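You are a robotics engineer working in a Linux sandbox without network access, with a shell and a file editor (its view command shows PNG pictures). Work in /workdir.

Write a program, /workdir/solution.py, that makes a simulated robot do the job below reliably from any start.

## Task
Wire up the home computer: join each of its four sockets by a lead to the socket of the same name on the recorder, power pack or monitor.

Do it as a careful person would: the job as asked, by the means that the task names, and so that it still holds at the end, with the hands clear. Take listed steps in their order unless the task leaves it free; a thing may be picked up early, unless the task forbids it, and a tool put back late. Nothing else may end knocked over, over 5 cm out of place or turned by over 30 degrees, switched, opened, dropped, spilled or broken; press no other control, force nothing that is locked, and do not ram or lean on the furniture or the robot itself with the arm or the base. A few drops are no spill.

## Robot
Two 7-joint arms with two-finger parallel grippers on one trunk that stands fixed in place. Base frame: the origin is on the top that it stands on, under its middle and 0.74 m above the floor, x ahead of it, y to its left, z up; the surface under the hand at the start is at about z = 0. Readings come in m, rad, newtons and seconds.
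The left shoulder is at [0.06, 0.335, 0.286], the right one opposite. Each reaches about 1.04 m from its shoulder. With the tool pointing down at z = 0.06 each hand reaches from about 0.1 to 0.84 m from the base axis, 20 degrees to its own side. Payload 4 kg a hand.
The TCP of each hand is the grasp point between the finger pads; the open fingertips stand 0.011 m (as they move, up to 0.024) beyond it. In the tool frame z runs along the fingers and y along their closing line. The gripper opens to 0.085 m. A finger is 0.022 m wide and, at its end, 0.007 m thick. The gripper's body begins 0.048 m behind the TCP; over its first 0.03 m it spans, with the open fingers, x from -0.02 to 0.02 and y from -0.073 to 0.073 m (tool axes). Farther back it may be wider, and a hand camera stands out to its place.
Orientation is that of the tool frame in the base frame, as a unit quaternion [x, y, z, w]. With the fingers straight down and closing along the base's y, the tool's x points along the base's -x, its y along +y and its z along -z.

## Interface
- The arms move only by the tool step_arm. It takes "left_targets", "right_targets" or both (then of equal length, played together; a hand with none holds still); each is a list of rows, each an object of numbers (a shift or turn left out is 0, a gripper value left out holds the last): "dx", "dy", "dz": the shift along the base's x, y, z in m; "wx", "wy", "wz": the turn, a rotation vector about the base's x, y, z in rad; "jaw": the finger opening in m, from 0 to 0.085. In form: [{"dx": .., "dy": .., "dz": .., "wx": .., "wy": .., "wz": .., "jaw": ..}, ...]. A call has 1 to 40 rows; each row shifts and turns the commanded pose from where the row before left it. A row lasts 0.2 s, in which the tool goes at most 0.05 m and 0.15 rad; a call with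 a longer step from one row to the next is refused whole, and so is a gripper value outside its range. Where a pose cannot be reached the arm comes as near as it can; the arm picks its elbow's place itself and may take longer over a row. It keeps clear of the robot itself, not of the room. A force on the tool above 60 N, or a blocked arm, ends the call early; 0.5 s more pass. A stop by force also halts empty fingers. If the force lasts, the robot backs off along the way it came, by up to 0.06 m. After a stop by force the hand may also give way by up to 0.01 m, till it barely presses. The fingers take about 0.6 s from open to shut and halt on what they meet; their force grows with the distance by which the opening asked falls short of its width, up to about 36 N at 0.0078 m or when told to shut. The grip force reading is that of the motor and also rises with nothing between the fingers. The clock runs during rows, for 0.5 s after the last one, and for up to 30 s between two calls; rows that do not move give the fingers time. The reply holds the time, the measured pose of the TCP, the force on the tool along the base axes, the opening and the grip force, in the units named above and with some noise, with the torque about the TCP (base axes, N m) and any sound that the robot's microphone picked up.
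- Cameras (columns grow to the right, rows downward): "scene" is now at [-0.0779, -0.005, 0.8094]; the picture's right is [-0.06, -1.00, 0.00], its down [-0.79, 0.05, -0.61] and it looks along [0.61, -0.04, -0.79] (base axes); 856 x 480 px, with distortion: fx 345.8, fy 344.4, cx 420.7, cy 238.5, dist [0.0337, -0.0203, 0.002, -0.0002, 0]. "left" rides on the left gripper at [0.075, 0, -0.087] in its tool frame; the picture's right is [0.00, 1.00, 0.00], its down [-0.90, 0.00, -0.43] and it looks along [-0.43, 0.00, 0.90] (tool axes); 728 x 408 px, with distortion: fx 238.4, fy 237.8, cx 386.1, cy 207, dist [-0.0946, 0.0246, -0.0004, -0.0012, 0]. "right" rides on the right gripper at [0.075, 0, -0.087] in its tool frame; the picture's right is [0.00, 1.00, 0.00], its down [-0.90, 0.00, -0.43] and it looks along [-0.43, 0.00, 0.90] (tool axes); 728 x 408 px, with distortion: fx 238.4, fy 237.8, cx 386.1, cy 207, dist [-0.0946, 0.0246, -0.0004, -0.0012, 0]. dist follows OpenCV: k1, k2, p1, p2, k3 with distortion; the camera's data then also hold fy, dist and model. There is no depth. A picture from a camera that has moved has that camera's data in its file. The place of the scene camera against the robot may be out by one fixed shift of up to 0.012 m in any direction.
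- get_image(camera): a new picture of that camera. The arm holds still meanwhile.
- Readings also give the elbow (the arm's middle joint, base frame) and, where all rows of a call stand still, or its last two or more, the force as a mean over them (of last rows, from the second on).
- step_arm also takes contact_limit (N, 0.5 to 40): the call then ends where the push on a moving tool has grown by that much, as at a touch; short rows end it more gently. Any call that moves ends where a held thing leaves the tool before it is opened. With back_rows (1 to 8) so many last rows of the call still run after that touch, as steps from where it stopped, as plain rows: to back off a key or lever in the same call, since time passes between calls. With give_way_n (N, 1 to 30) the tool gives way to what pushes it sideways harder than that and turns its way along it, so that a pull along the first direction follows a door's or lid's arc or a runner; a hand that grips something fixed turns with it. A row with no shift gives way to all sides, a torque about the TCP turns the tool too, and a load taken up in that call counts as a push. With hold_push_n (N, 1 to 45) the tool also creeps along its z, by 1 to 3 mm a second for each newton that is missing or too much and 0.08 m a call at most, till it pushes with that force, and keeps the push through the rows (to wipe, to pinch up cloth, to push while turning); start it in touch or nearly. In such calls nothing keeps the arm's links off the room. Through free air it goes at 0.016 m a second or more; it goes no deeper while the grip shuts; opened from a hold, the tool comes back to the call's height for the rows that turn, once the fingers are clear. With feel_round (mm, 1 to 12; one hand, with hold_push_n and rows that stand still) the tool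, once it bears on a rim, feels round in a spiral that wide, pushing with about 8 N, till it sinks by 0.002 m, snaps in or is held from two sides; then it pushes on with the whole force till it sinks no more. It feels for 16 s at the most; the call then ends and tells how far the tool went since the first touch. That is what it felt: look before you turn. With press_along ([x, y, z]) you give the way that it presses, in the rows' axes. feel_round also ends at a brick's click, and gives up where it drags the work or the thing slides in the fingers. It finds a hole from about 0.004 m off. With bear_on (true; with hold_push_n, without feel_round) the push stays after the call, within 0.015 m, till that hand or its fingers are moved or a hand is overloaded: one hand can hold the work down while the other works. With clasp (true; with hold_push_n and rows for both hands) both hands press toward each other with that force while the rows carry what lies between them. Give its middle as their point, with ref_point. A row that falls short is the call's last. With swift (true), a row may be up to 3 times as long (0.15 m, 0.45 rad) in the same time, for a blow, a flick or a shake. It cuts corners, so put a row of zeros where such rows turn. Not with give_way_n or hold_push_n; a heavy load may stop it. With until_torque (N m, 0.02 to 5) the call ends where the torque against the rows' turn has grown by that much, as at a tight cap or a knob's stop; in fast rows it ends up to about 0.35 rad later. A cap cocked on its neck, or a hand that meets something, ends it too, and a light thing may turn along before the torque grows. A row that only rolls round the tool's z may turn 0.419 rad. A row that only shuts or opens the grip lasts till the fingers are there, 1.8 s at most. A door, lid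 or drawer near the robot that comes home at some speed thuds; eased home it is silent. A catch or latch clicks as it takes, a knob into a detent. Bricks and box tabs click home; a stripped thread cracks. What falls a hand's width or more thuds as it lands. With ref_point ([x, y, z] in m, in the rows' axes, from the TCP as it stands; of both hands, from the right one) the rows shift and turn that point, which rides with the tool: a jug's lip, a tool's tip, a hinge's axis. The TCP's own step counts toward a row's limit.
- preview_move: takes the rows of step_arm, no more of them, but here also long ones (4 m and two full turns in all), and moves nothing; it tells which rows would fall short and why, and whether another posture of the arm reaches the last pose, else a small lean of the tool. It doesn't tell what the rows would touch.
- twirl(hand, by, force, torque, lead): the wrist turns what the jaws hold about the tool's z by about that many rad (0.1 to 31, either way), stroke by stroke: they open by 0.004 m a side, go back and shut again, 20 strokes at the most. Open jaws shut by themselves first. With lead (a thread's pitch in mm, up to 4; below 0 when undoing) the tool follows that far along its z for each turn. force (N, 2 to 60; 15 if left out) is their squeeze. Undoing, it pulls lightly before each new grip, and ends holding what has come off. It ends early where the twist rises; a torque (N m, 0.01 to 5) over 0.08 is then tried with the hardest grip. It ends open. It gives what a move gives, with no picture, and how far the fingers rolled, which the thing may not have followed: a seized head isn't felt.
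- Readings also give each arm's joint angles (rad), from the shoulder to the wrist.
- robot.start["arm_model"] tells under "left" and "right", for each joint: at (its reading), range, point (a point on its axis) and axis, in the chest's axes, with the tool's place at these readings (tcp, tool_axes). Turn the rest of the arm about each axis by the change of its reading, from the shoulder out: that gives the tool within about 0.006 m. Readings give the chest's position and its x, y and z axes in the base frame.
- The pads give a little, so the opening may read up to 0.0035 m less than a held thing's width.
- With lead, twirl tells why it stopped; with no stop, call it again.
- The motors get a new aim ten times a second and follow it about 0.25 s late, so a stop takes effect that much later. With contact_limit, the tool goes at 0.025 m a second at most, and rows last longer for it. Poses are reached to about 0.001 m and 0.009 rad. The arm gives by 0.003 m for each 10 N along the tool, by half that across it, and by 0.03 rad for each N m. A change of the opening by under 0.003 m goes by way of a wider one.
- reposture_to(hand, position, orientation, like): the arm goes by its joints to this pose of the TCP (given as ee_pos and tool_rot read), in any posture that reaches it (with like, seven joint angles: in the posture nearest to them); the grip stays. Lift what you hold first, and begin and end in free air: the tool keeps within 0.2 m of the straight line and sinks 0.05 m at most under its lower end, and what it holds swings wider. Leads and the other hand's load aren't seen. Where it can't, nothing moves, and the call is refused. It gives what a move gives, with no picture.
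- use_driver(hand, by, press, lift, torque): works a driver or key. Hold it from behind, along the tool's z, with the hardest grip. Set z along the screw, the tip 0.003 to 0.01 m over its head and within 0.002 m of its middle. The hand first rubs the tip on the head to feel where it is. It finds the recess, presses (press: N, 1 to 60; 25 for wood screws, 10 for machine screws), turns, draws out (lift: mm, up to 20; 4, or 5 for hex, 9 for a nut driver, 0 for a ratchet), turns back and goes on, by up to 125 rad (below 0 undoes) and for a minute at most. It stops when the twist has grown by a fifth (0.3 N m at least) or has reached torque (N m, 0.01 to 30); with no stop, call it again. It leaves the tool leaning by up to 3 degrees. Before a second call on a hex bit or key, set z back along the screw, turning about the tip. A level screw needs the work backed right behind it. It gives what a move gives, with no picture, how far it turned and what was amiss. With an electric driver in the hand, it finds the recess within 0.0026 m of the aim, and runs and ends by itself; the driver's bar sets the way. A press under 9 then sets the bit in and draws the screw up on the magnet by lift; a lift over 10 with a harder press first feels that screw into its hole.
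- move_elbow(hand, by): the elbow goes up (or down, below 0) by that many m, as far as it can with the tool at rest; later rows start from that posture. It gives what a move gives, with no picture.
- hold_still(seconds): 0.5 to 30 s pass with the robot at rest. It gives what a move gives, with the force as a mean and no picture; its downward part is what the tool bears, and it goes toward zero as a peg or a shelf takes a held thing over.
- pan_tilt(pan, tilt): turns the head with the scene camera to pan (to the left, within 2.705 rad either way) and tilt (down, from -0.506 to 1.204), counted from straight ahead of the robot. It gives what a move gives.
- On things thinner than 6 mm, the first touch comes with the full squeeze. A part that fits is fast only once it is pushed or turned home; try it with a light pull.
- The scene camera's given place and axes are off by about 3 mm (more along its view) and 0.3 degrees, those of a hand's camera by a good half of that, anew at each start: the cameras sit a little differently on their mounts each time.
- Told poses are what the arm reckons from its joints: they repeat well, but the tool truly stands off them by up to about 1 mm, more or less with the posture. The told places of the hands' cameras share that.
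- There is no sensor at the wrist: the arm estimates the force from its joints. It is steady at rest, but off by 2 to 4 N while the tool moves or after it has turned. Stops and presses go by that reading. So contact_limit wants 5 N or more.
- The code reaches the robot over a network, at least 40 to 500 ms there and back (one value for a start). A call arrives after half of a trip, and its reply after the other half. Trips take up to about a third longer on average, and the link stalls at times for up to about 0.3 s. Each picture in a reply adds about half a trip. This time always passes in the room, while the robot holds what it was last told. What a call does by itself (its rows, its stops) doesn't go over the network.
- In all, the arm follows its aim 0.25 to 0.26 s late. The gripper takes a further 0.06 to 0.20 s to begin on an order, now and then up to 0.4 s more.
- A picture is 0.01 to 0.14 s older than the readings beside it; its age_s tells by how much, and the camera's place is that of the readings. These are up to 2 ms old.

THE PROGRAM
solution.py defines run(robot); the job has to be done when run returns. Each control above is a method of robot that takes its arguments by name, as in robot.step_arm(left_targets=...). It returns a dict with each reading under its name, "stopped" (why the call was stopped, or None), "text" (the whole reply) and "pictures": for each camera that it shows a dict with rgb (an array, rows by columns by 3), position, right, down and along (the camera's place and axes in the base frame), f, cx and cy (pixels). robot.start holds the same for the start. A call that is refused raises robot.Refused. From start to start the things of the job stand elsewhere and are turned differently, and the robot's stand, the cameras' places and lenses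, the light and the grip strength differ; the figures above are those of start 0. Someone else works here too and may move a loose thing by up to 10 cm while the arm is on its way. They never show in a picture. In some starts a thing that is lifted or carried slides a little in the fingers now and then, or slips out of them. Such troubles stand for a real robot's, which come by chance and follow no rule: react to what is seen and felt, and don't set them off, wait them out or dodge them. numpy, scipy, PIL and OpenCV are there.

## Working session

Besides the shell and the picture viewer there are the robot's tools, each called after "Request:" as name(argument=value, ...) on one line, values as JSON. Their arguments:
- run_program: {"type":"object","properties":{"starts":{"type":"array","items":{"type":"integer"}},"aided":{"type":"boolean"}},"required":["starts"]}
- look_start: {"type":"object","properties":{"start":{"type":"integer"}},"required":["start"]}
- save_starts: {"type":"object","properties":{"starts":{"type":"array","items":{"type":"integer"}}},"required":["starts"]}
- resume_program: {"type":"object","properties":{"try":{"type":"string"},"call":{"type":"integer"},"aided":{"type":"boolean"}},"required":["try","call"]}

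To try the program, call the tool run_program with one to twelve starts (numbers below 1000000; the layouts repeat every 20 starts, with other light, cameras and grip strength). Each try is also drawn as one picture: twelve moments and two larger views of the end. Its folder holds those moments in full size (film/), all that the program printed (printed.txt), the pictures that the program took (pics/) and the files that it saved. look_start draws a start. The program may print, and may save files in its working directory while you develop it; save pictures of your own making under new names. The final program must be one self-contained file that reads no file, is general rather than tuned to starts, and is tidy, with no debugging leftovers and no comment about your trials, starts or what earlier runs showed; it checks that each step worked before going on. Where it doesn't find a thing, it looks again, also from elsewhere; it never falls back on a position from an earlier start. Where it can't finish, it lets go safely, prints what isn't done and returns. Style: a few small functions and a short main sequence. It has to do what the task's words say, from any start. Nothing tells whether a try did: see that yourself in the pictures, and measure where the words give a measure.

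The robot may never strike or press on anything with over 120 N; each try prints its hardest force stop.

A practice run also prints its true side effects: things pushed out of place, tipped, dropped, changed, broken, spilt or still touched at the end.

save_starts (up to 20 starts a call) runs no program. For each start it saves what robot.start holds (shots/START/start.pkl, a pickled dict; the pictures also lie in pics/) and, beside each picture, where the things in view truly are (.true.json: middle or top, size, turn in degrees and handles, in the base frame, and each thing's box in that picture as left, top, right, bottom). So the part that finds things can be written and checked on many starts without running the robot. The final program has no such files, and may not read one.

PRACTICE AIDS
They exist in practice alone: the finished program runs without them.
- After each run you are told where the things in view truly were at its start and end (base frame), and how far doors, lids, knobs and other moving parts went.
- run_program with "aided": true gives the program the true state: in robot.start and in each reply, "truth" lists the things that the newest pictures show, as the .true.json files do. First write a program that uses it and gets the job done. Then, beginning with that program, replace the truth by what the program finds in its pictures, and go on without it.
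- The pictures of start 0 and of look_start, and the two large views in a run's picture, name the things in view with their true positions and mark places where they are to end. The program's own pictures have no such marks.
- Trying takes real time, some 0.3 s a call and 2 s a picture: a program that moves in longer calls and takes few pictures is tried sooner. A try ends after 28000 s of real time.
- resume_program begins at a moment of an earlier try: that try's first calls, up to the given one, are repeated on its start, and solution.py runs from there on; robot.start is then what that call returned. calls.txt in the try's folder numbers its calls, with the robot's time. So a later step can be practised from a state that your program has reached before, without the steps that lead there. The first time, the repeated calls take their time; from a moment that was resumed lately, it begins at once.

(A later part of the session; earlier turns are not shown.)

```bash
cd /workdir; head -90 runs/008_start13/out.txt | cut -c1-230; grep -E "^##|SETB" runs/008_start13/out.txt | grep -vE "inspect|push_home|held" | cut -c1-700
```

```text
  1 l straighten_up/shift    t=1.2 at=[0.4371 0.1415 0.3604] cmd=[ 0.   0.  85.4] short=[ 0.   0.2 -0.4] F=[1.0, 0.8, 0.2] w=0.0851   
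  2 l recover/straighten_up  t=9.4 at=[0.5001 0.3001 0.36  ] cmd=[0 0 0] short=[ -63.  -158.6    0.4] F=[6.2, 7.6, -3.0] w=0.0851   [0.079, 0.305, 0.021, 1.321, -0.009, 1.513, -0.059]
  3 r straighten_up/shift    t=10.1 at=[ 0.4637 -0.284   0.3607] cmd=[ 0.   0.  23.1] short=[ 0.4  0.4 -0.7] F=[-1.4, -0.7, -1.4] w=0.0851   
  4 r recover/straighten_up  t=18.3 at=[ 0.4998 -0.3005  0.3601] cmd=[0 0 0] short=[-36.1  16.5   0.6] F=[0.7, -5.4, -3.8] w=0.0851   [0.058, 0.305, -0.005, 1.323, -0.002, 1.513, -0.066]
  5 l survey/travel          t=20.6 at=[0.5393 0.2501 0.1396] cmd=[  39.9  -50.1 -220. ] short=[ 0.7 -0.2  0.4] F=[4.2, 8.1, -3.0] w=0.0851   
  6 picture left survey 
  7 l survey/travel          t=23.6 at=[0.5286 0.0555 0.1408] cmd=[ -11.1 -195.     0.4] short=[-0.4 -0.4 -0.8] F=[2.9, 6.2, -3.6] w=0.0851   
  8 picture left survey 
  9 l park/travel            t=26.5 at=[0.5004 0.3301 0.2803] cmd=[-28.6 274.5 139.2] short=[-0.4 -0.1 -0.3] F=[5.8, 7.9, -3.6] w=0.0851   
 10 r survey/travel          t=29.3 at=[ 0.5398 -0.1195  0.1395] cmd=[  40.2  180.5 -220.1] short=[ 0.4 -0.2  0.4] F=[-1.8, -6.0, -3.0] w=0.0851   
 11 picture right survey 
 12 r survey/travel          t=31.9 at=[ 0.5398 -0.3     0.14  ] cmd=[   0.2 -180.5    0.5] short=[ 0.2  0.  -0. ] F=[-1.4, -9.3, -4.7] w=0.0851   
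 13 picture right survey 
## survey [Socket(MIC [ 0.419 -0.154] 0.0 open), Socket(MIC [ 0.422 -0.268] 0.0 open), Socket(EAR [ 0.42  -0.092] 0.0 open), Socket(EAR [ 0.422 -0.329] 0.0 open), Socket(POWER [0.466 0.173] 0.0 open), Socket(POWER [ 0.423 -0.002] 
 14 r loose_plugs/travel     t=34.0 at=[ 0.5812 -0.2102  0.2201] cmd=[41.2 89.  80. ] short=[-0.2 -0.8 -0.1] F=[-1.0, -7.3, -2.7] w=0.0851   
 15 picture right work/loose_plugs 
 16 l loose_plugs/travel     t=37.0 at=[0.5843 0.115  0.2198] cmd=[  84.1 -214.1  -60.3] short=[ 0.3  0.7 -0.1] F=[6.5, 8.6, -3.3] w=0.0851   
 17 picture left work/loose_plugs 
## loose_plugs [Plug(EAR [ 0.492 -0.126] yaw=0 fit=0.91 crowd=0.000 pale=0.172), Plug(POWER [0.5545 0.286 ] yaw=-20 fit=0.91 crowd=0.003), Plug(VIDEO [ 0.484 -0.026] yaw=-10 fit=0.87 crowd=0.036), Plug(POWER [0.4825 0.045 ] yaw=-2
## next_job [Plug(POWER [0.5545 0.286 ] yaw=-20 fit=0.91 crowd=0.003), Socket(POWER [0.466 0.173] 0.0 open)]
 18 r park/travel            t=39.3 at=[ 0.4991 -0.3314  0.2801] cmd=[ -81.2 -119.8   59.9] short=[0.7 0.6 0.6] F=[-0.5, -6.0, -3.3] w=0.0851   
 19 l inspect/travel         t=40.8 at=[0.5253 0.1738 0.1   ] cmd=[ -58.3   58.  -119.8] short=[ 0.6 -0.5  0.1] F=[5.8, 8.3, -1.2] w=0.0851   
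 20 picture left work/inspect 
## inspect Socket(POWER [0.465 0.175] 2.0 open)
 21 l hover/travel           t=42.8 at=[0.5553 0.2856 0.0864] cmd=[ 30.1 111.9 -14. ] short=[ 0.1  0.1 -0.4] F=[4.9, 8.2, -2.1] w=0.0504   
 22 picture left work/hover 
## hover Plug(POWER [0.5545 0.283 ] yaw=-16 fit=0.96 crowd=0.000)
 23 l grip/travel            t=44.0 at=[0.5561 0.2819 0.0759] cmd=[  0.2  -2.9 -10.4] short=[-0.6  0.8  0.1] F=[4.0, 7.5, -1.9] w=0.0224   
 24 l grip/travel            t=46.2 at=[0.5553 0.2829 0.0258] cmd=[ -0.6   0.8 -49.9] short=[ 0.2 -0.2  0.2] F=[4.9, 7.3, -2.9] w=0.0224   
 25 l grip/set_jaw           t=47.1 at=[0.5554 0.2829 0.0258] cmd=[0 0 0] short=[-0.1  0.   0. ] F=[5.5, 6.6, -2.8] w=0.0115   
## grip True
 26 l carry/travel           t=48.9 at=[0.5552 0.2831 0.0946] cmd=[ 0.   0.  68.2] short=[ 0.2 -0.2 -0.6] F=[5.2, 8.3, -2.3] w=0.0115   
 27 l carry/travel           t=50.9 at=[0.5141 0.1769 0.0935] cmd=[ -41.2 -106.4   -0.6] short=[-0.1 -0.2  0.5] F=[6.2, 9.5, -1.7] w=0.0115   
 28 l carry/travel           t=52.4 at=[0.5138 0.1769 0.052 ] cmd=[ -0.1  -0.2 -41.7] short=[ 0.2 -0.2 -0.2] F=[4.4, 9.6, -3.2] w=0.0115   
 29 picture left plug_in/line_up 
## held_sideways 0.0010999999999999606
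 30 l line_up/shift          t=53.8 at=[0.4976 0.1748 0.0518] cmd=[-16.3  -2.1  -0.2] short=[-0.1  0.   0. ] F=[4.3, 8.3, -2.2] w=0.0115   
 31 l push_home/shift        t=54.8 at=[0.4951 0.1749 0.0514] cmd=[-2.5 -0.1  0. ] short=[ 0.  -0.2  0.4] F=[3.7, 7.7, -1.8] w=0.0115   
 32 l push_home/shift        t=55.8 at=[0.4926 0.175  0.0511] cmd=[-2.5 -0.1  0. ] short=[ 0.  -0.2  0.3] F=[3.6, 8.5, -3.3] w=0.0115   
 33 l push_home/shift        t=56.8 at=[0.4911 0.1747 0.0516] cmd=[-2.5 -0.1  0. ] short=[-1.   0.2 -0.5] F=[4.8, 6.3, -0.9] w=0.0115   
 34 l push_home/shift        t=57.7 at=[0.4893 0.1746 0.0518] cmd=[-2.5 -0.1  0. ] short=[-0.7  0.  -0.2] F=[7.8, 6.1, -3.0] w=0.0115   
 35 l push_home/shift        t=58.7 at=[0.4878 0.1744 0.0516] cmd=[-2.5 -0.1  0. ] short=[-1.   0.1  0.2] F=[9.7, 7.5, -4.3] w=0.0115   
 36 l push_home/shift        t=59.4 at=[0.4799 0.1749 0.0521] cmd=[-11.3  -0.4   0. ] short=[-3.4 -0.9 -0.5] F=[15.6, 5.6, -6.6] w=0.0115 ['heard: snap']  
 37 l push_home/shift        t=61.1 at=[0.48   0.1749 0.0516] cmd=[6.1 0.2 0. ] short=[6.  0.2 0.5] F=[1.2, 7.6, -1.1] w=0.0115   
 38 l push_home/shift        t=62.3 at=[0.4802 0.1749 0.0515] cmd=[3.  0.1 0. ] short=[2.8 0.1 0.1] F=[-2.5, 7.6, -1.2] w=0.0115   
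 39 l push_home/shift        t=63.1 at=[0.4801 0.175  0.0517] cmd=[-3.  -0.1  0. ] short=[-2.9 -0.2 -0.2] F=[2.5, 8.5, -1.1] w=0.0115   
## push_home Socket(POWER [0.465 0.175] 2.0 open)
 40 l let_go/set_jaw         t=65.0 at=[0.4809 0.1748 0.0516] cmd=[0 0 0] short=[-0.8  0.2  0.1] F=[5.4, 7.9, -2.9] w=0.0221   
 41 l let_go/shift           t=66.3 at=[0.4806 0.175  0.1124] cmd=[ 0.  0. 60.] short=[ 0.3 -0.2 -0.8] F=[2.6, 9.4, -2.9] w=0.0221   
 42 l inspect/travel         t=67.5 at=[0.5253 0.1766 0.0993] cmd=[ 44.4   2.1 -12.4] short=[-0.3  0.5  0.7] F=[5.5, 8.2, -3.6] w=0.0851   
 43 picture left plug_in/inspect 
## inspect Socket(POWER [0.465 0.175] 2.0 F)
 44 l loose_plugs/travel     t=69.5 at=[0.5835 0.1169 0.2196] cmd=[ 59.2 -59.6 120.7] short=[1.  0.1 0.4] F=[4.9, 9.0, -2.0] w=0.0851   
 45 picture left work/loose_plugs 
 46 r loose_plugs/travel     t=72.1 at=[ 0.582  -0.2103  0.2202] cmd=[ 81.9 120.4 -60.1] short=[-0.6 -0.1 -0.5] F=[1.9, -5.8, -3.3] w=0.0851   
 47 picture right work/loose_plugs 
## loose_plugs [Plug(EAR [ 0.492 -0.126] yaw=0 fit=0.92 crowd=0.000 pale=0.172), Plug(POWER [0.4825 0.042 ] yaw=-30 fit=0.89 crowd=0.010), Plug(VIDEO [ 0.484 -0.026] yaw=-10 fit=0.87 crowd=0.040), Plug(MIC [ 0.535 -0.185] yaw=-10 
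## next_job [Plug(MIC [ 0.52  -0.314] yaw=-10 fit=0.74 crowd=0.000 pale=0.037), Socket(MIC [ 0.422 -0.268] 0.0 open)]
 48 l park/travel            t=74.9 at=[0.5002 0.3305 0.2804] cmd=[-83.5 213.1  60.4] short=[-0.2 -0.2 -0.3] F=[6.2, 8.3, -2.8] w=0.0851   
 49 r inspect/travel         t=76.6 at=[ 0.4814 -0.2686  0.1006] cmd=[-100.   -57.7 -120.2] short=[ 0.5  0.5 -0.5] F=[-0.6, -3.9, -3.1] w=0.0851   
 50 picture right work/inspect 
## inspect Socket(MIC [ 0.422 -0.269] 0.5 open)
 51 r hover/travel           t=78.3 at=[ 0.5216 -0.3146  0.0854] cmd=[ 39.6 -45.6 -14.6] short=[-0.6  0.4  0.6] F=[-0.8, -3.8, -1.5] w=0.0504   
 52 picture right work/hover 
## hover Plug(MIC [ 0.52  -0.315] yaw=-6 fit=0.91 crowd=0.000 pale=0.010)
 53 r grip/travel            t=79.5 at=[ 0.5206 -0.3136  0.0762] cmd=[-0.6 -0.5 -9.4] short=[ 0.4 -1.5 -0.2] F=[0.1, -5.3, -2.7] w=0.0221   
 54 r grip/travel            t=81.7 at=[ 0.5213 -0.3155  0.0256] cmd=[  0.4  -1.5 -50.2] short=[-0.3  0.4  0.4] F=[-0.9, -5.9, -2.7] w=0.0221   
 55 r grip/set_jaw           t=82.6 at=[ 0.5213 -0.3156  0.0255] cmd=[0 0 0] short=[0.  0.1 0.1] F=[-1.2, -6.2, -2.3] w=0.0115   
## grip True
 56 r carry/travel           t=84.4 at=[ 0.5213 -0.3155  0.0943] cmd=[ 0.   0.  68.5] short=[ 0.  -0.1 -0.3] F=[-0.4, -6.3, -3.3] w=0.0115   
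 57 r carry/travel           t=86.0 at=[ 0.4753 -0.269   0.0937] cmd=[-46.3  47.   -0.3] short=[-0.3  0.5  0.3] F=[0.4, -4.3, -3.1] w=0.0115   
 58 r carry/travel           t=87.5 at=[ 0.4744 -0.269   0.0517] cmd=[ -0.3   0.5 -42.2] short=[ 0.6  0.5 -0.2] F=[-1.3, -4.5, -0.9] w=0.0115   
 59 picture right plug_in/line_up 
## held_sideways -0.0018000000000000292
 60 r line_up/shift          t=88.9 at=[ 0.4592 -0.2666  0.0512] cmd=[-15.2   1.6  -0.2] short=[ 0.  -0.8  0.3] F=[-0.1, -2.7, -4.0] w=0.0115   
 61 r push_home/shift        t=89.8 at=[ 0.4575 -0.2666  0.0511] cmd=[-2.5 -0.   0. ] short=[-0.8 -0.   0.1] F=[-0.3, -4.4, -3.9] w=0.0115   
 62 r push_home/shift        t=90.8 at=[ 0.4555 -0.2669  0.0508] cmd=[-2.5 -0.   0. ] short=[-0.5  0.3  0.3] F=[0.7, -5.6, -3.9] w=0.0115   
 63 r push_home/shift        t=91.8 at=[ 0.4522 -0.2669  0.0512] cmd=[-2.5 -0.   0. ] short=[ 0.8 -0.  -0.4] F=[0.7, -4.5, -3.7] w=0.0115   
 64 r push_home/shift        t=92.7 at=[ 0.4498 -0.2669  0.0508] cmd=[-2.5 -0.   0. ] short=[-0.1 -0.   0.4] F=[0.1, -4.3, -4.7] w=0.0115   
 65 r push_home/shift        t=93.7 at=[ 0.4478 -0.267   0.0516] cmd=[-2.5 -0.   0. ] short=[-0.5  0.1 -0.8] F=[2.6, -6.7, -2.3] w=0.0115   
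 66 r push_home/shift        t=94.8 at=[ 0.4465 -0.2673  0.0519] cmd=[-2.5 -0.   0. ] short=[-1.2  0.3 -0.3] F=[4.7, -6.1, -3.7] w=0.0115   
 67 r push_home/shift        t=95.5 at=[ 0.4385 -0.2667  0.0523] cmd=[-11.7  -0.1   0. ] short=[-3.7 -0.7 -0.4] F=[11.0, -4.9, -4.3] w=0.0115   
 68 r push_home/shift        t=96.5 at=[ 0.4388 -0.2667  0.0514] cmd=[6.  0.1 0. ] short=[5.7 0.1 0.9] F=[1.0, -5.9, -1.5] w=0.0115   
 69 r push_home/shift        t=97.7 at=[ 0.439  -0.2667  0.0512] cmd=[3. 0. 0.] short=[2.8 0.  0.2] F=[-3.3, -5.2, -0.9] w=0.0115   
 70 r push_home/shift        t=98.4 at=[ 0.4388 -0.2667  0.0514] cmd=[-3. -0.  0.] short=[-2.8 -0.  -0.2] F=[-0.5, -6.0, -2.8] w=0.0115   
 71 r push_home/shift        t=99.2 at=[ 0.431  -0.2663  0.0518] cmd=[-13.7  -0.1   0. ] short=[-5.9 -0.5 -0.4] F=[6.9, -3.5, -3.7] w=0.0115 ['heard: snap']  
 72 r push_home/shift        t=100.2 at=[ 0.4312 -0.2664  0.0514] cmd=[6.2 0.1 0. ] short=[6.  0.2 0.4] F=[0.0, -4.1, -2.4] w=0.0115   
 73 r push_home/shift        t=101.3 at=[ 0.4313 -0.2663  0.0515] cmd=[3. 0. 0.] short=[ 2.9 -0.1 -0.1] F=[-4.0, -3.8, -0.2] w=0.0115   
 74 r push_home/shift        t=102.2 at=[ 0.4312 -0.2663  0.0517] cmd=[-3. -0.  0.] short=[-2.9 -0.  -0.2] F=[-0.2, -4.5, -0.8] w=0.0115   
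## push_home Socket(MIC [ 0.422 -0.269] 0.5 open)
## survey [Socket(MIC [ 0.419 -0.154] 0.0 open), Socket(MIC [ 0.422 -0.268] 0.0 open), Socket(EAR [ 0.42  -0.092] 0.0 open), Socket(EAR [ 0.422 -0.329] 0.0 open), Socket(POWER [0.466 0.173] 0.0 open), Socket(POWER [ 0.423 -0.002] 0.0 open), Socket(VIDEO [0.416 0.328] 0.0 open), Socket(VIDEO [0.426 0.059] 0.0 open)]
## loose_plugs [Plug(EAR [ 0.492 -0.126] yaw=0 fit=0.91 crowd=0.000 pale=0.172), Plug(POWER [0.5545 0.286 ] yaw=-20 fit=0.91 crowd=0.003), Plug(VIDEO [ 0.484 -0.026] yaw=-10 fit=0.87 crowd=0.036), Plug(POWER [0.4825 0.045 ] yaw=-20 fit=0.82 crowd=0.007), Plug(MIC [ 0.536 -0.185] yaw=-10 fit=0.78 crowd=0.000 pale=0.034), Plug(EAR [ 0.489 -0.365] yaw=10 fit=0.80 crowd=0.001 pale=0.204), Plug(MIC [ 0.52  -0.314] yaw=-10 fit=0.74 crowd=0.000 pale=0.037), Plug(VIDEO [0.5445 0.368 ] yaw=-10 fit=0.79 crowd=0.070)]
## next_job [Plug(POWER [0.5545 0.286 ] yaw=-20 fit=0.91 crowd=0.003), Socket(POWER [0.466 0.173] 0.0 open)]
## hover Plug(POWER [0.5545 0.283 ] yaw=-16 fit=0.96 crowd=0.000)
## grip True
## loose_plugs [Plug(EAR [ 0.492 -0.126] yaw=0 fit=0.92 crowd=0.000 pale=0.172), Plug(POWER [0.4825 0.042 ] yaw=-30 fit=0.89 crowd=0.010), Plug(VIDEO [ 0.484 -0.026] yaw=-10 fit=0.87 crowd=0.040), Plug(MIC [ 0.535 -0.185] yaw=-10 fit=0.78 crowd=0.000 pale=0.034), Plug(EAR [ 0.489 -0.365] yaw=10 fit=0.80 crowd=0.001 pale=0.203), Plug(MIC [ 0.52  -0.314] yaw=-10 fit=0.74 crowd=0.000 pale=0.037), Plug(VIDEO [0.5445 0.368 ] yaw=-10 fit=0.78 crowd=0.070)]
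## next_job [Plug(MIC [ 0.52  -0.314] yaw=-10 fit=0.74 crowd=0.000 pale=0.037), Socket(MIC [ 0.422 -0.268] 0.0 open)]
## hover Plug(MIC [ 0.52  -0.315] yaw=-6 fit=0.91 crowd=0.000 pale=0.010)
## grip True
## loose_plugs [Plug(EAR [ 0.492  -0.1255] yaw=0 fit=0.90 crowd=0.000 pale=0.172), Plug(POWER [0.4825 0.043 ] yaw=-30 fit=0.89 crowd=0.010), Plug(MIC [ 0.53   -0.1735] yaw=-10 fit=0.85 crowd=0.000 pale=0.035), Plug(VIDEO [ 0.485  -0.0265] yaw=-10 fit=0.86 crowd=0.042), Plug(EAR [ 0.488  -0.3655] yaw=10 fit=0.80 crowd=0.001 pale=0.202), Plug(VIDEO [0.5455 0.368 ] yaw=-10 fit=0.79 crowd=0.070)]
## next_job [Plug(EAR [ 0.488  -0.3655] yaw=10 fit=0.80 crowd=0.001 pale=0.202), Socket(EAR [ 0.422 -0.329] 0.0 open)]
## hover Plug(EAR [ 0.49   -0.3655] yaw=6 fit=0.93 crowd=0.000 pale=0.221)
## grip True
## loose_plugs [Plug(EAR [ 0.4925 -0.1255] yaw=0 fit=0.92 crowd=0.000 pale=0.174), Plug(POWER [0.4845 0.041 ] yaw=-30 fit=0.89 crowd=0.009), Plug(MIC [ 0.5285 -0.1685] yaw=-20 fit=0.82 crowd=0.000 pale=0.039), Plug(VIDEO [ 0.4835 -0.0255] yaw=-10 fit=0.85 crowd=0.044), Plug(VIDEO [0.5455 0.367 ] yaw=-10 fit=0.79 crowd=0.069)]
## next_job [Plug(EAR [ 0.4925 -0.1255] yaw=0 fit=0.92 crowd=0.000 pale=0.174), Socket(EAR [ 0.42  -0.092] 0.0 open)]
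## hover Plug(EAR [ 0.4925 -0.1255] yaw=0 fit=0.96 crowd=0.000 pale=0.228)
## grip True
## loose_plugs [Plug(POWER [0.4835 0.042 ] yaw=-30 fit=0.90 crowd=0.009), Plug(MIC [ 0.526  -0.1655] yaw=-20 fit=0.85 crowd=0.000 pale=0.034), Plug(VIDEO [ 0.484  -0.0265] yaw=-10 fit=0.86 crowd=0.044), Plug(VIDEO [0.5445 0.368 ] yaw=-10 fit=0.80 crowd=0.069)]
## next_job [Plug(MIC [ 0.526  -0.1655] yaw=-20 fit=0.85 crowd=0.000 pale=0.034), Socket(MIC [ 0.419 -0.154] 0.0 open)]
## hover Plug(MIC [ 0.526  -0.1655] yaw=-20 fit=0.93 crowd=0.000 pale=0.035)
## grip True
## loose_plugs [Plug(POWER [0.4835 0.042 ] yaw=-30 fit=0.88 crowd=0.010), Plug(VIDEO [ 0.4845 -0.0265] yaw=-10 fit=0.86 crowd=0.042), Plug(VIDEO [0.5445 0.368 ] yaw=-10 fit=0.80 crowd=0.069)]
## next_job [Plug(VIDEO [0.5445 0.368 ] yaw=-10 fit=0.80 crowd=0.069), Socket(VIDEO [0.416 0.328] 0.0 open)]
## hover Plug(VIDEO [0.5455 0.366 ] yaw=-8 fit=0.91 crowd=0.003)
## grip True
## loose_plugs [Plug(POWER [0.4825 0.042 ] yaw=-30 fit=0.89 crowd=0.009), Plug(VIDEO [ 0.4835 -0.0255] yaw=-10 fit=0.86 crowd=0.042)]
## next_job [Plug(VIDEO [ 0.4835 -0.0255] yaw=-10 fit=0.86 crowd=0.042), None]
## hover Plug(VIDEO [ 0.4855 -0.0255] yaw=-8 fit=0.94 crowd=0.002)
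## grip True
## free_spot [ 0.4935 -0.0395  0.006 ]
## loose_plugs [Plug(POWER [0.4835 0.042 ] yaw=-30 fit=0.88 crowd=0.010), Plug(VIDEO [ 0.4925 -0.0415] yaw=-10 fit=0.86 crowd=0.035)]
## next_job [Plug(POWER [0.4835 0.042 ] yaw=-30 fit=0.88 crowd=0.010), Socket(POWER [ 0.423 -0.002] 0.0 open)]
## hover Plug(POWER [0.4825 0.042 ] yaw=-32 fit=0.95 crowd=0.000)
## grip True
## loose_plugs [Plug(VIDEO [ 0.4925 -0.0415] yaw=-10 fit=0.85 crowd=0.036)]
## next_job [Plug(VIDEO [ 0.4925 -0.0415] yaw=-10 fit=0.85 crowd=0.036), Socket(VIDEO [0.426 0.059] 0.0 open)]
## hover Plug(VIDEO [ 0.4905 -0.0375] yaw=-8 fit=0.93 crowd=0.000)
## grip True
```

View /workdir/runs/008_start13/film.png

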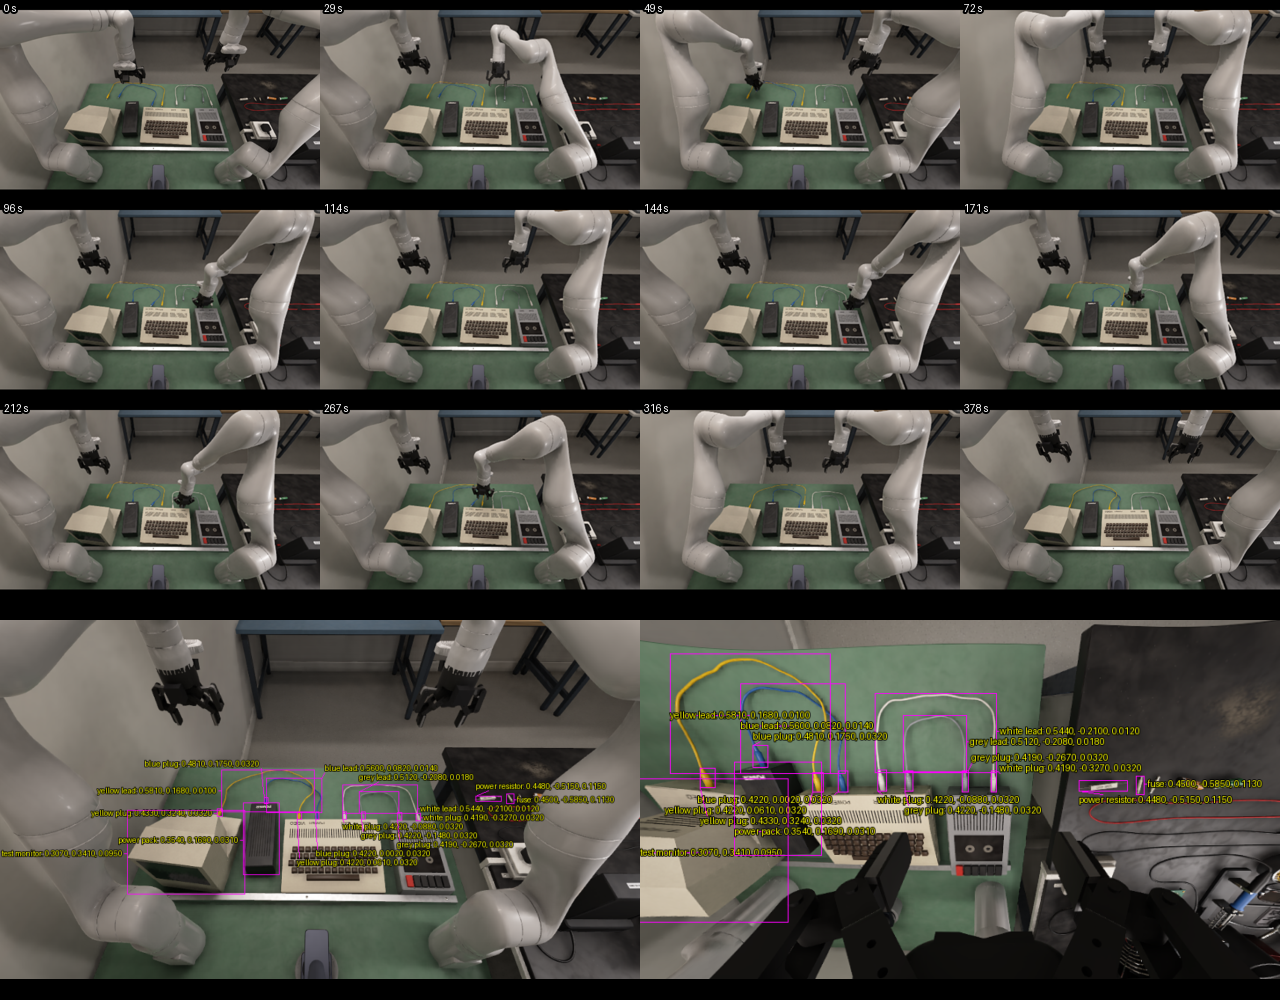

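Request:
run_program(starts=[4,14,11,6,1,7], aided=true)

```text
start 4: the program ran to its end; ended at 792 s after 544 calls; force stops 0; side effects: none; picture: runs/009_start4/film.png
truly, at the start (base frame, m): white lead middle [0.606, -0.271, 0.002]; white plug middle [0.487, -0.145, 0.006], turned 87.0 degrees; white plug middle [0.475, -0.385, 0.006], turned 87.0 degrees; grey lead middle [0.599, -0.274, 0.003]; grey plug middle [0.509, -0.207, 0.006], turned 89.0 degrees; grey plug middle [0.506, -0.337, 0.006], turned 89.0 degrees; blue lead middle [0.657, 0.107, 0.002]; blue plug middle [0.573, -0.028, 0.006], turned 97.0 degrees; blue plug middle [0.539, 0.218, 0.006], turned 98.0 degrees; yellow lead middle [0.66, 0.109, -0.002]; yellow plug middle [0.534, -0.085, 0.006], turned 90.0 degrees; yellow plug middle [0.523, 0.308, 0.006], turned 89.0 degrees; power pack middle [0.309, 0.152, 0.031], turned 90.0 degrees; test monitor middle [0.317, 0.319, 0.095], turned 91.0 degrees; power resistor middle [0.448, -0.515, 0.115], turned 98.0 degrees; home computer middle [0.3, -0.052, 0.032], turned 89.0 degrees
truly, at the end (base frame, m): white lead middle [0.584, -0.246, 0.007]; white plug middle [0.487, -0.145, 0.006], turned 90.0 degrees; white plug middle [0.424, -0.329, 0.032], turned 94.0 degrees; grey lead middle [0.548, -0.236, 0.012]; grey plug middle [0.496, -0.19, 0.006], turned 104.0 degrees; grey plug middle [0.422, -0.269, 0.032], turned 93.0 degrees; blue lead middle [0.542, 0.075, 0.014]; blue plug middle [0.425, -0.006, 0.032], turned 90.0 degrees; blue plug middle [0.434, 0.153, 0.032], turned 90.0 degrees; yellow lead middle [0.556, 0.133, 0.012]; yellow plug middle [0.426, 0.054, 0.032], turned 89.0 degrees; yellow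 plug middle [0.444, 0.322, 0.032], turned 91.0 degrees; power resistor middle [0.448, -0.515, 0.115], turned 98.0 degrees; test monitor middle [0.317, 0.319, 0.095], turned 91.0 degrees; fuse middle [0.45, -0.585, 0.113], turned -175.0 degrees; data recorder middle [0.298, -0.306, 0.033], turned 93.0 degrees
Looking again: no plug is seen for the open sockets.
Looking again: no plug is seen for the open sockets.
Looking again: no plug is seen for the open sockets.
Looking again: no plug is seen for the open sockets.
Looking again: no plug is seen for the open sockets.
Looking again: no plug is seen for the open sockets.
Looking again: no plug is seen for the open sockets.
Looking again: no plug is seen for the open sockets.
Looking again: no plug is seen for the open sockets.
Looking again: no plug is seen for the open sockets.
Looking again: no plug is seen for the open sockets.
Looking again: no plug is seen for the open sockets.
Looking again: no plug is seen for the open sockets.
Looking again: no plug is seen for the open sockets.
Looking again: no plug is seen for the open sockets.
Looking again: no plug is seen for the open sockets.
Looking again: no plug is seen for the open sockets.
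Not joined: MIC, EAR

start 14: the program ran to its end; ended at 379 s after 288 calls; force stops 0; side effects: none; picture: runs/009_start14/film.png
truly, at the start (base frame, m): white lead middle [0.629, -0.279, 0.002]; white plug middle [0.516, -0.147, 0.006], turned 85.0 degrees; white plug middle [0.493, -0.386, 0.006], turned 84.0 degrees; grey lead middle [0.571, -0.258, 0.003]; grey plug middle [0.469, -0.209, 0.006], turned 100.0 degrees; grey plug middle [0.491, -0.338, 0.006], turned 100.0 degrees; blue lead middle [0.581, 0.088, 0.002]; blue plug middle [0.46, -0.018, 0.006], turned 80.0 degrees; blue plug middle [0.503, 0.228, 0.006], turned 80.0 degrees; yellow lead middle [0.652, 0.098, 0.0]; yellow plug middle [0.501, -0.087, 0.006], turned 85.0 degrees; yellow plug middle [0.535, 0.306, 0.006], turned 85.0 degrees; power pack middle [0.302, 0.155, 0.031], turned 88.0 degrees; test monitor middle [0.306, 0.319, 0.095], turned 87.0 degrees; data recorder middle [0.313, -0.31, 0.033], turned 92.0 degrees; power resistor middle [0.448, -0.515, 0.115], turned 98.0 degrees
truly, at the end (base frame, m): white lead middle [0.547, -0.216, 0.012]; white plug middle [0.42, -0.097, 0.032], turned 90.0 degrees; white plug middle [0.425, -0.338, 0.032], turned 93.0 degrees; grey lead middle [0.512, -0.216, 0.018]; grey plug middle [0.42, -0.157, 0.032], turned 90.0 degrees; grey plug middle [0.421, -0.278, 0.032], turned 93.0 degrees; blue lead middle [0.536, 0.071, 0.014]; blue plug middle [0.421, -0.007, 0.032], turned 90.0 degrees; blue plug middle [0.427, 0.149, 0.032], turned 88.0 degrees; yellow lead middle [0.58, 0.162, 0.01]; yellow plug middle [0.421, 0.053, 0.032], turned 90.0 degrees; yellow plug middle [0.433, 0.313, 0.032], turned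 87.0 degrees; power resistor middle [0.448, -0.515, 0.115], turned 98.0 degrees; test monitor middle [0.306, 0.319, 0.095], turned 87.0 degrees; fuse middle [0.45, -0.585, 0.113], turned -175.0 degrees; data recorder middle [0.297, -0.314, 0.033], turned 93.0 degrees
All four leads are plugged in.

start 11: the program crashed; ended at 434 s after 304 calls; force stops 0; side effects: none; picture: runs/009_start11/film.png
truly, at the start (base frame, m): white lead middle [0.614, -0.221, 0.003]; white plug middle [0.459, -0.139, 0.006], turned 106.0 degrees; white plug middle [0.526, -0.369, 0.006], turned 108.0 degrees; grey lead middle [0.632, -0.191, 0.003]; grey plug middle [0.573, -0.098, 0.006], turned 69.0 degrees; grey plug middle [0.519, -0.216, 0.006], turned 71.0 degrees; blue lead middle [0.601, 0.138, 0.002]; blue plug middle [0.471, 0.025, 0.006], turned 88.0 degrees; blue plug middle [0.529, 0.26, 0.006], turned 92.0 degrees; yellow lead middle [0.639, 0.153, 0.001]; yellow plug middle [0.478, -0.022, 0.006], turned 86.0 degrees; yellow plug middle [0.516, 0.371, 0.006], turned 75.0 degrees; power pack middle [0.311, 0.164, 0.031], turned 92.0 degrees; home computer middle [0.295, -0.052, 0.032], turned 90.0 degrees; power resistor middle [0.448, -0.515, 0.115], turned 98.0 degrees; data recorder middle [0.295, -0.297, 0.033], turned 90.0 degrees
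truly, at the end (base frame, m): white lead middle [0.532, -0.21, 0.013]; white plug middle [0.419, -0.097, 0.032], turned 90.0 degrees; white plug middle [0.419, -0.327, 0.032], turned 90.0 degrees; grey lead middle [0.511, -0.216, 0.017]; grey plug middle [0.419, -0.157, 0.032], turned 90.0 degrees; grey plug middle [0.419, -0.267, 0.032], turned 90.0 degrees; blue lead middle [0.538, 0.081, 0.014]; blue plug middle [0.421, -0.007, 0.032], turned 90.0 degrees; blue plug middle [0.434, 0.168, 0.032], turned 92.0 degrees; yellow lead middle [0.577, 0.177, 0.01]; yellow plug middle [0.421, 0.053, 0.032], turned 90.0 degrees; yellow plug middle [0.433, 0.337, 0.032], turned 89.0 degrees; test monitor middle [0.306, 0.34, 0.095], turned 89.0 degrees; power pack middle [0.307, 0.163, 0.031], turned 92.0 degrees; power resistor middle [0.448, -0.515, 0.115], turned 98.0 degrees; fuse middle [0.45, -0.585, 0.113], turned -175.0 degrees
Traceback (most recent call last):
  File "solution.py", line 682, in run
    try: _run(p)
         ~~~~^^^
  File "solution.py", line 633, in run
    recover(arms)
    ~~~~~~~^^^^^^
  File "solution.py", line 605, in recover
    let_go(arm)
    ~~~~~~^^^^^
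  File "solution.py", line 493, in let_go
    arm.set_jaw(max(NARROW, arm.width + 0.008))
    ~~~~~~~~~~~^^^^^^^^^^^^^^^^^^^^^^^^^^^^^^^^
  File "solution.py", line 290, in set_jaw
    self.play([{'jaw': jaw}])
    ~~~~~~~~~^^^^^^^^^^^^^^^^
  File "solution.py", line 281, in play
    self.reply = self.robot.step_arm(**{self.side + '_targets': rows[first:first + 40]})
                 ~~~~~~~~~~~~~~~~~~~^^^^^^^^^^^^^^^^^^^^^^^^^^^^^^^^^^^^^^^^^^^^^^^^^^^^
  File "solution.py", line 653, in call
    try: st = getattr(s.r, name)(**kw)
              ~~~~~~~~~~~~~~~~~~^^^^^^
Refused: 0.0933 is not a number from 0 to 0.085

start 6: the program ran to its end; ended at 402 s after 305 calls; force stops 0; side effects: none; picture: runs/009_start6/film.png
truly, at the start (base frame, m): white lead middle [0.632, -0.352, 0.002]; white plug middle [0.551, -0.199, 0.006], turned 72.0 degrees; white plug middle [0.476, -0.427, 0.006], turned 72.0 degrees; grey lead middle [0.568, -0.272, 0.003]; grey plug middle [0.475, -0.205, 0.006], turned 91.0 degrees; grey plug middle [0.477, -0.335, 0.006], turned 91.0 degrees; blue lead middle [0.575, 0.116, 0.002]; blue plug middle [0.465, -0.001, 0.006], turned 86.0 degrees; blue plug middle [0.484, 0.248, 0.006], turned 86.0 degrees; yellow lead middle [0.661, 0.086, -0.01]; yellow plug middle [0.503, -0.094, 0.006], turned 86.0 degrees; yellow plug middle [0.551, 0.295, 0.006], turned 83.0 degrees; data recorder middle [0.295, -0.348, 0.033], turned 90.0 degrees; home computer middle [0.308, -0.106, 0.032], turned 91.0 degrees; power pack middle [0.295, 0.115, 0.031], turned 90.0 degrees; test monitor middle [0.295, 0.273, 0.095], turned 90.0 degrees
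truly, at the end (base frame, m): white lead middle [0.548, -0.267, 0.012]; white plug middle [0.428, -0.149, 0.032], turned 91.0 degrees; white plug middle [0.419, -0.377, 0.032], turned 90.0 degrees; grey lead middle [0.516, -0.269, 0.019]; grey plug middle [0.43, -0.209, 0.032], turned 91.0 degrees; grey plug middle [0.419, -0.317, 0.032], turned 90.0 degrees; blue lead middle [0.535, 0.032, 0.014]; blue plug middle [0.429, -0.059, 0.032], turned 91.0 degrees; blue plug middle [0.421, 0.115, 0.032], turned 90.0 degrees; yellow lead middle [0.577, 0.124, 0.011]; yellow plug middle [0.427, 0.001, 0.032], turned 90.0 degrees; yellow plug middle [0.422, 0.273, 0.032], turned 90.0 degrees; test monitor middle [0.295, 0.273, 0.095], turned 90.0 degrees; power resistor middle [0.448, -0.565, 0.115], turned 98.0 degrees; data recorder middle [0.294, -0.347, 0.033], turned 90.0 degrees; fuse middle [0.45, -0.635, 0.113], turned -175.0 degrees
All four leads are plugged in.

start 1: the program crashed; ended at 422 s after 344 calls; force stops 0; side effects: none; picture: runs/009_start1/film.png
truly, at the start (base frame, m): white lead middle [0.637, -0.236, 0.002]; white plug middle [0.512, -0.115, 0.006], turned 90.0 degrees; white plug middle [0.511, -0.355, 0.006], turned 90.0 degrees; grey lead middle [0.616, -0.287, 0.003]; grey plug middle [0.554, -0.193, 0.006], turned 69.0 degrees; grey plug middle [0.506, -0.314, 0.006], turned 69.0 degrees; blue lead middle [0.684, 0.063, -0.004]; blue plug middle [0.617, -0.082, 0.006], turned 104.0 degrees; blue plug middle [0.556, 0.159, 0.006], turned 104.0 degrees; yellow lead middle [0.66, 0.136, 0.002]; yellow plug middle [0.539, -0.076, 0.006], turned 90.0 degrees; yellow plug middle [0.54, 0.319, 0.006], turned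 90.0 degrees; data recorder middle [0.304, -0.302, 0.033], turned 91.0 degrees; power resistor middle [0.448, -0.515, 0.115], turned 98.0 degrees; power pack middle [0.3, 0.165, 0.031], turned 89.0 degrees; test monitor middle [0.307, 0.332, 0.095], turned 89.0 degrees
truly, at the end (base frame, m): white lead middle [0.548, -0.217, 0.012]; white plug middle [0.423, -0.102, 0.032], turned 91.0 degrees; white plug middle [0.422, -0.33, 0.032], turned 92.0 degrees; grey lead middle [0.513, -0.215, 0.018]; grey plug middle [0.422, -0.162, 0.032], turned 91.0 degrees; grey plug middle [0.42, -0.27, 0.032], turned 91.0 degrees; blue lead middle [0.534, 0.077, 0.014]; blue plug middle [0.423, -0.012, 0.032], turned 90.0 degrees; blue plug middle [0.425, 0.164, 0.032], turned 89.0 degrees; yellow lead middle [0.568, 0.189, 0.011]; yellow plug middle [0.422, 0.047, 0.032], turned 90.0 degrees; yellow plug middle [0.434, 0.329, 0.032], turned 89.0 degrees; test monitor middle [0.307, 0.332, 0.095], turned 89.0 degrees; power pack middle [0.298, 0.165, 0.031], turned 89.0 degrees; power resistor middle [0.448, -0.515, 0.115], turned 98.0 degrees; fuse middle [0.45, -0.585, 0.113], turned -175.0 degrees
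Looking again: the plug has not gone home in the VIDEO socket.
Traceback (most recent call last):
  File "solution.py", line 682, in run
    try: _run(p)
         ~~~~^^^
  File "solution.py", line 633, in run
    recover(arms)
    ~~~~~~~^^^^^^
  File "solution.py", line 605, in recover
    let_go(arm)
    ~~~~~~^^^^^
  File "solution.py", line 493, in let_go
    arm.set_jaw(max(NARROW, arm.width + 0.008))
    ~~~~~~~~~~~^^^^^^^^^^^^^^^^^^^^^^^^^^^^^^^^
  File "solution.py", line 290, in set_jaw
    self.play([{'jaw': jaw}])
    ~~~~~~~~~^^^^^^^^^^^^^^^^
  File "solution.py", line 281, in play
    self.reply = self.robot.step_arm(**{self.side + '_targets': rows[first:first + 40]})
                 ~~~~~~~~~~~~~~~~~~~^^^^^^^^^^^^^^^^^^^^^^^^^^^^^^^^^^^^^^^^^^^^^^^^^^^^
  File "solution.py", line 653, in call
    try: st = getattr(s.r, name)(**kw)
              ~~~~~~~~~~~~~~~~~~^^^^^^
Refused: 0.0932 is not a number from 0 to 0.085

start 7: the program crashed; ended at 377 s after 301 calls; force stops 0; side effects: none; picture: runs/009_start7/film.png
truly, at the start (base frame, m): white lead middle [0.686, -0.31, 0.002]; white plug middle [0.587, -0.168, 0.006], turned 79.0 degrees; white plug middle [0.539, -0.403, 0.006], turned 78.0 degrees; grey lead middle [0.624, -0.286, 0.003]; grey plug middle [0.529, -0.215, 0.006], turned 92.0 degrees; grey plug middle [0.534, -0.345, 0.006], turned 92.0 degrees; blue lead middle [0.657, 0.089, 0.004]; blue plug middle [0.535, -0.015, 0.006], turned 80.0 degrees; blue plug middle [0.581, 0.231, 0.006], turned 79.0 degrees; yellow lead middle [0.729, -0.01, -0.031]; yellow plug middle [0.606, -0.209, 0.006], turned 97.0 degrees; yellow plug middle [0.605, 0.177, 0.006], turned 89.0 degrees; power pack middle [0.359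, 0.115, 0.031], turned 88.0 degrees; test monitor middle [0.353, 0.278, 0.095], turned 91.0 degrees; data recorder middle [0.346, -0.359, 0.033], turned 91.0 degrees; power resistor middle [0.498, -0.565, 0.115], turned 98.0 degrees
truly, at the end (base frame, m): white lead middle [0.594, -0.271, 0.012]; white plug middle [0.469, -0.15, 0.032], turned 90.0 degrees; white plug middle [0.471, -0.388, 0.032], turned 91.0 degrees; grey lead middle [0.561, -0.278, 0.017]; grey plug middle [0.469, -0.209, 0.032], turned 91.0 degrees; grey plug middle [0.47, -0.328, 0.032], turned 91.0 degrees; blue lead middle [0.588, 0.022, 0.014]; blue plug middle [0.471, -0.06, 0.032], turned 89.0 degrees; blue plug middle [0.486, 0.111, 0.032], turned 89.0 degrees; yellow lead middle [0.624, 0.124, 0.012]; yellow plug middle [0.471, 0.0, 0.032], turned 89.0 degrees; yellow plug middle [0.48, 0.28, 0.032], turned 90.0 degrees; test monitor middle [0.353, 0.278, 0.095], turned 91.0 degrees; power pack middle [0.359, 0.115, 0.031], turned 88.0 degrees; power resistor middle [0.498, -0.565, 0.115], turned 98.0 degrees; data recorder middle [0.345, -0.36, 0.033], turned 91.0 degrees
Traceback (most recent call last):
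  File "solution.py", line 682, in run
    try: _run(p)
         ~~~~^^^
  File "solution.py", line 633, in run
    recover(arms)
    ~~~~~~~^^^^^^
  File "solution.py", line 605, in recover
    let_go(arm)
    ~~~~~~^^^^^
  File "solution.py", line 493, in let_go
    arm.set_jaw(max(NARROW, arm.width + 0.008))
    ~~~~~~~~~~~^^^^^^^^^^^^^^^^^^^^^^^^^^^^^^^^
  File "solution.py", line 290, in set_jaw
    self.play([{'jaw': jaw}])
    ~~~~~~~~~^^^^^^^^^^^^^^^^
  File "solution.py", line 281, in play
    self.reply = self.robot.step_arm(**{self.side + '_targets': rows[first:first + 40]})
                 ~~~~~~~~~~~~~~~~~~~^^^^^^^^^^^^^^^^^^^^^^^^^^^^^^^^^^^^^^^^^^^^^^^^^^^^
  File "solution.py", line 653, in call
    try: st = getattr(s.r, name)(**kw)
              ~~~~~~~~~~~~~~~~~~^^^^^^
Refused: 0.09309999999999999 is not a number from 0 to 0.085
```

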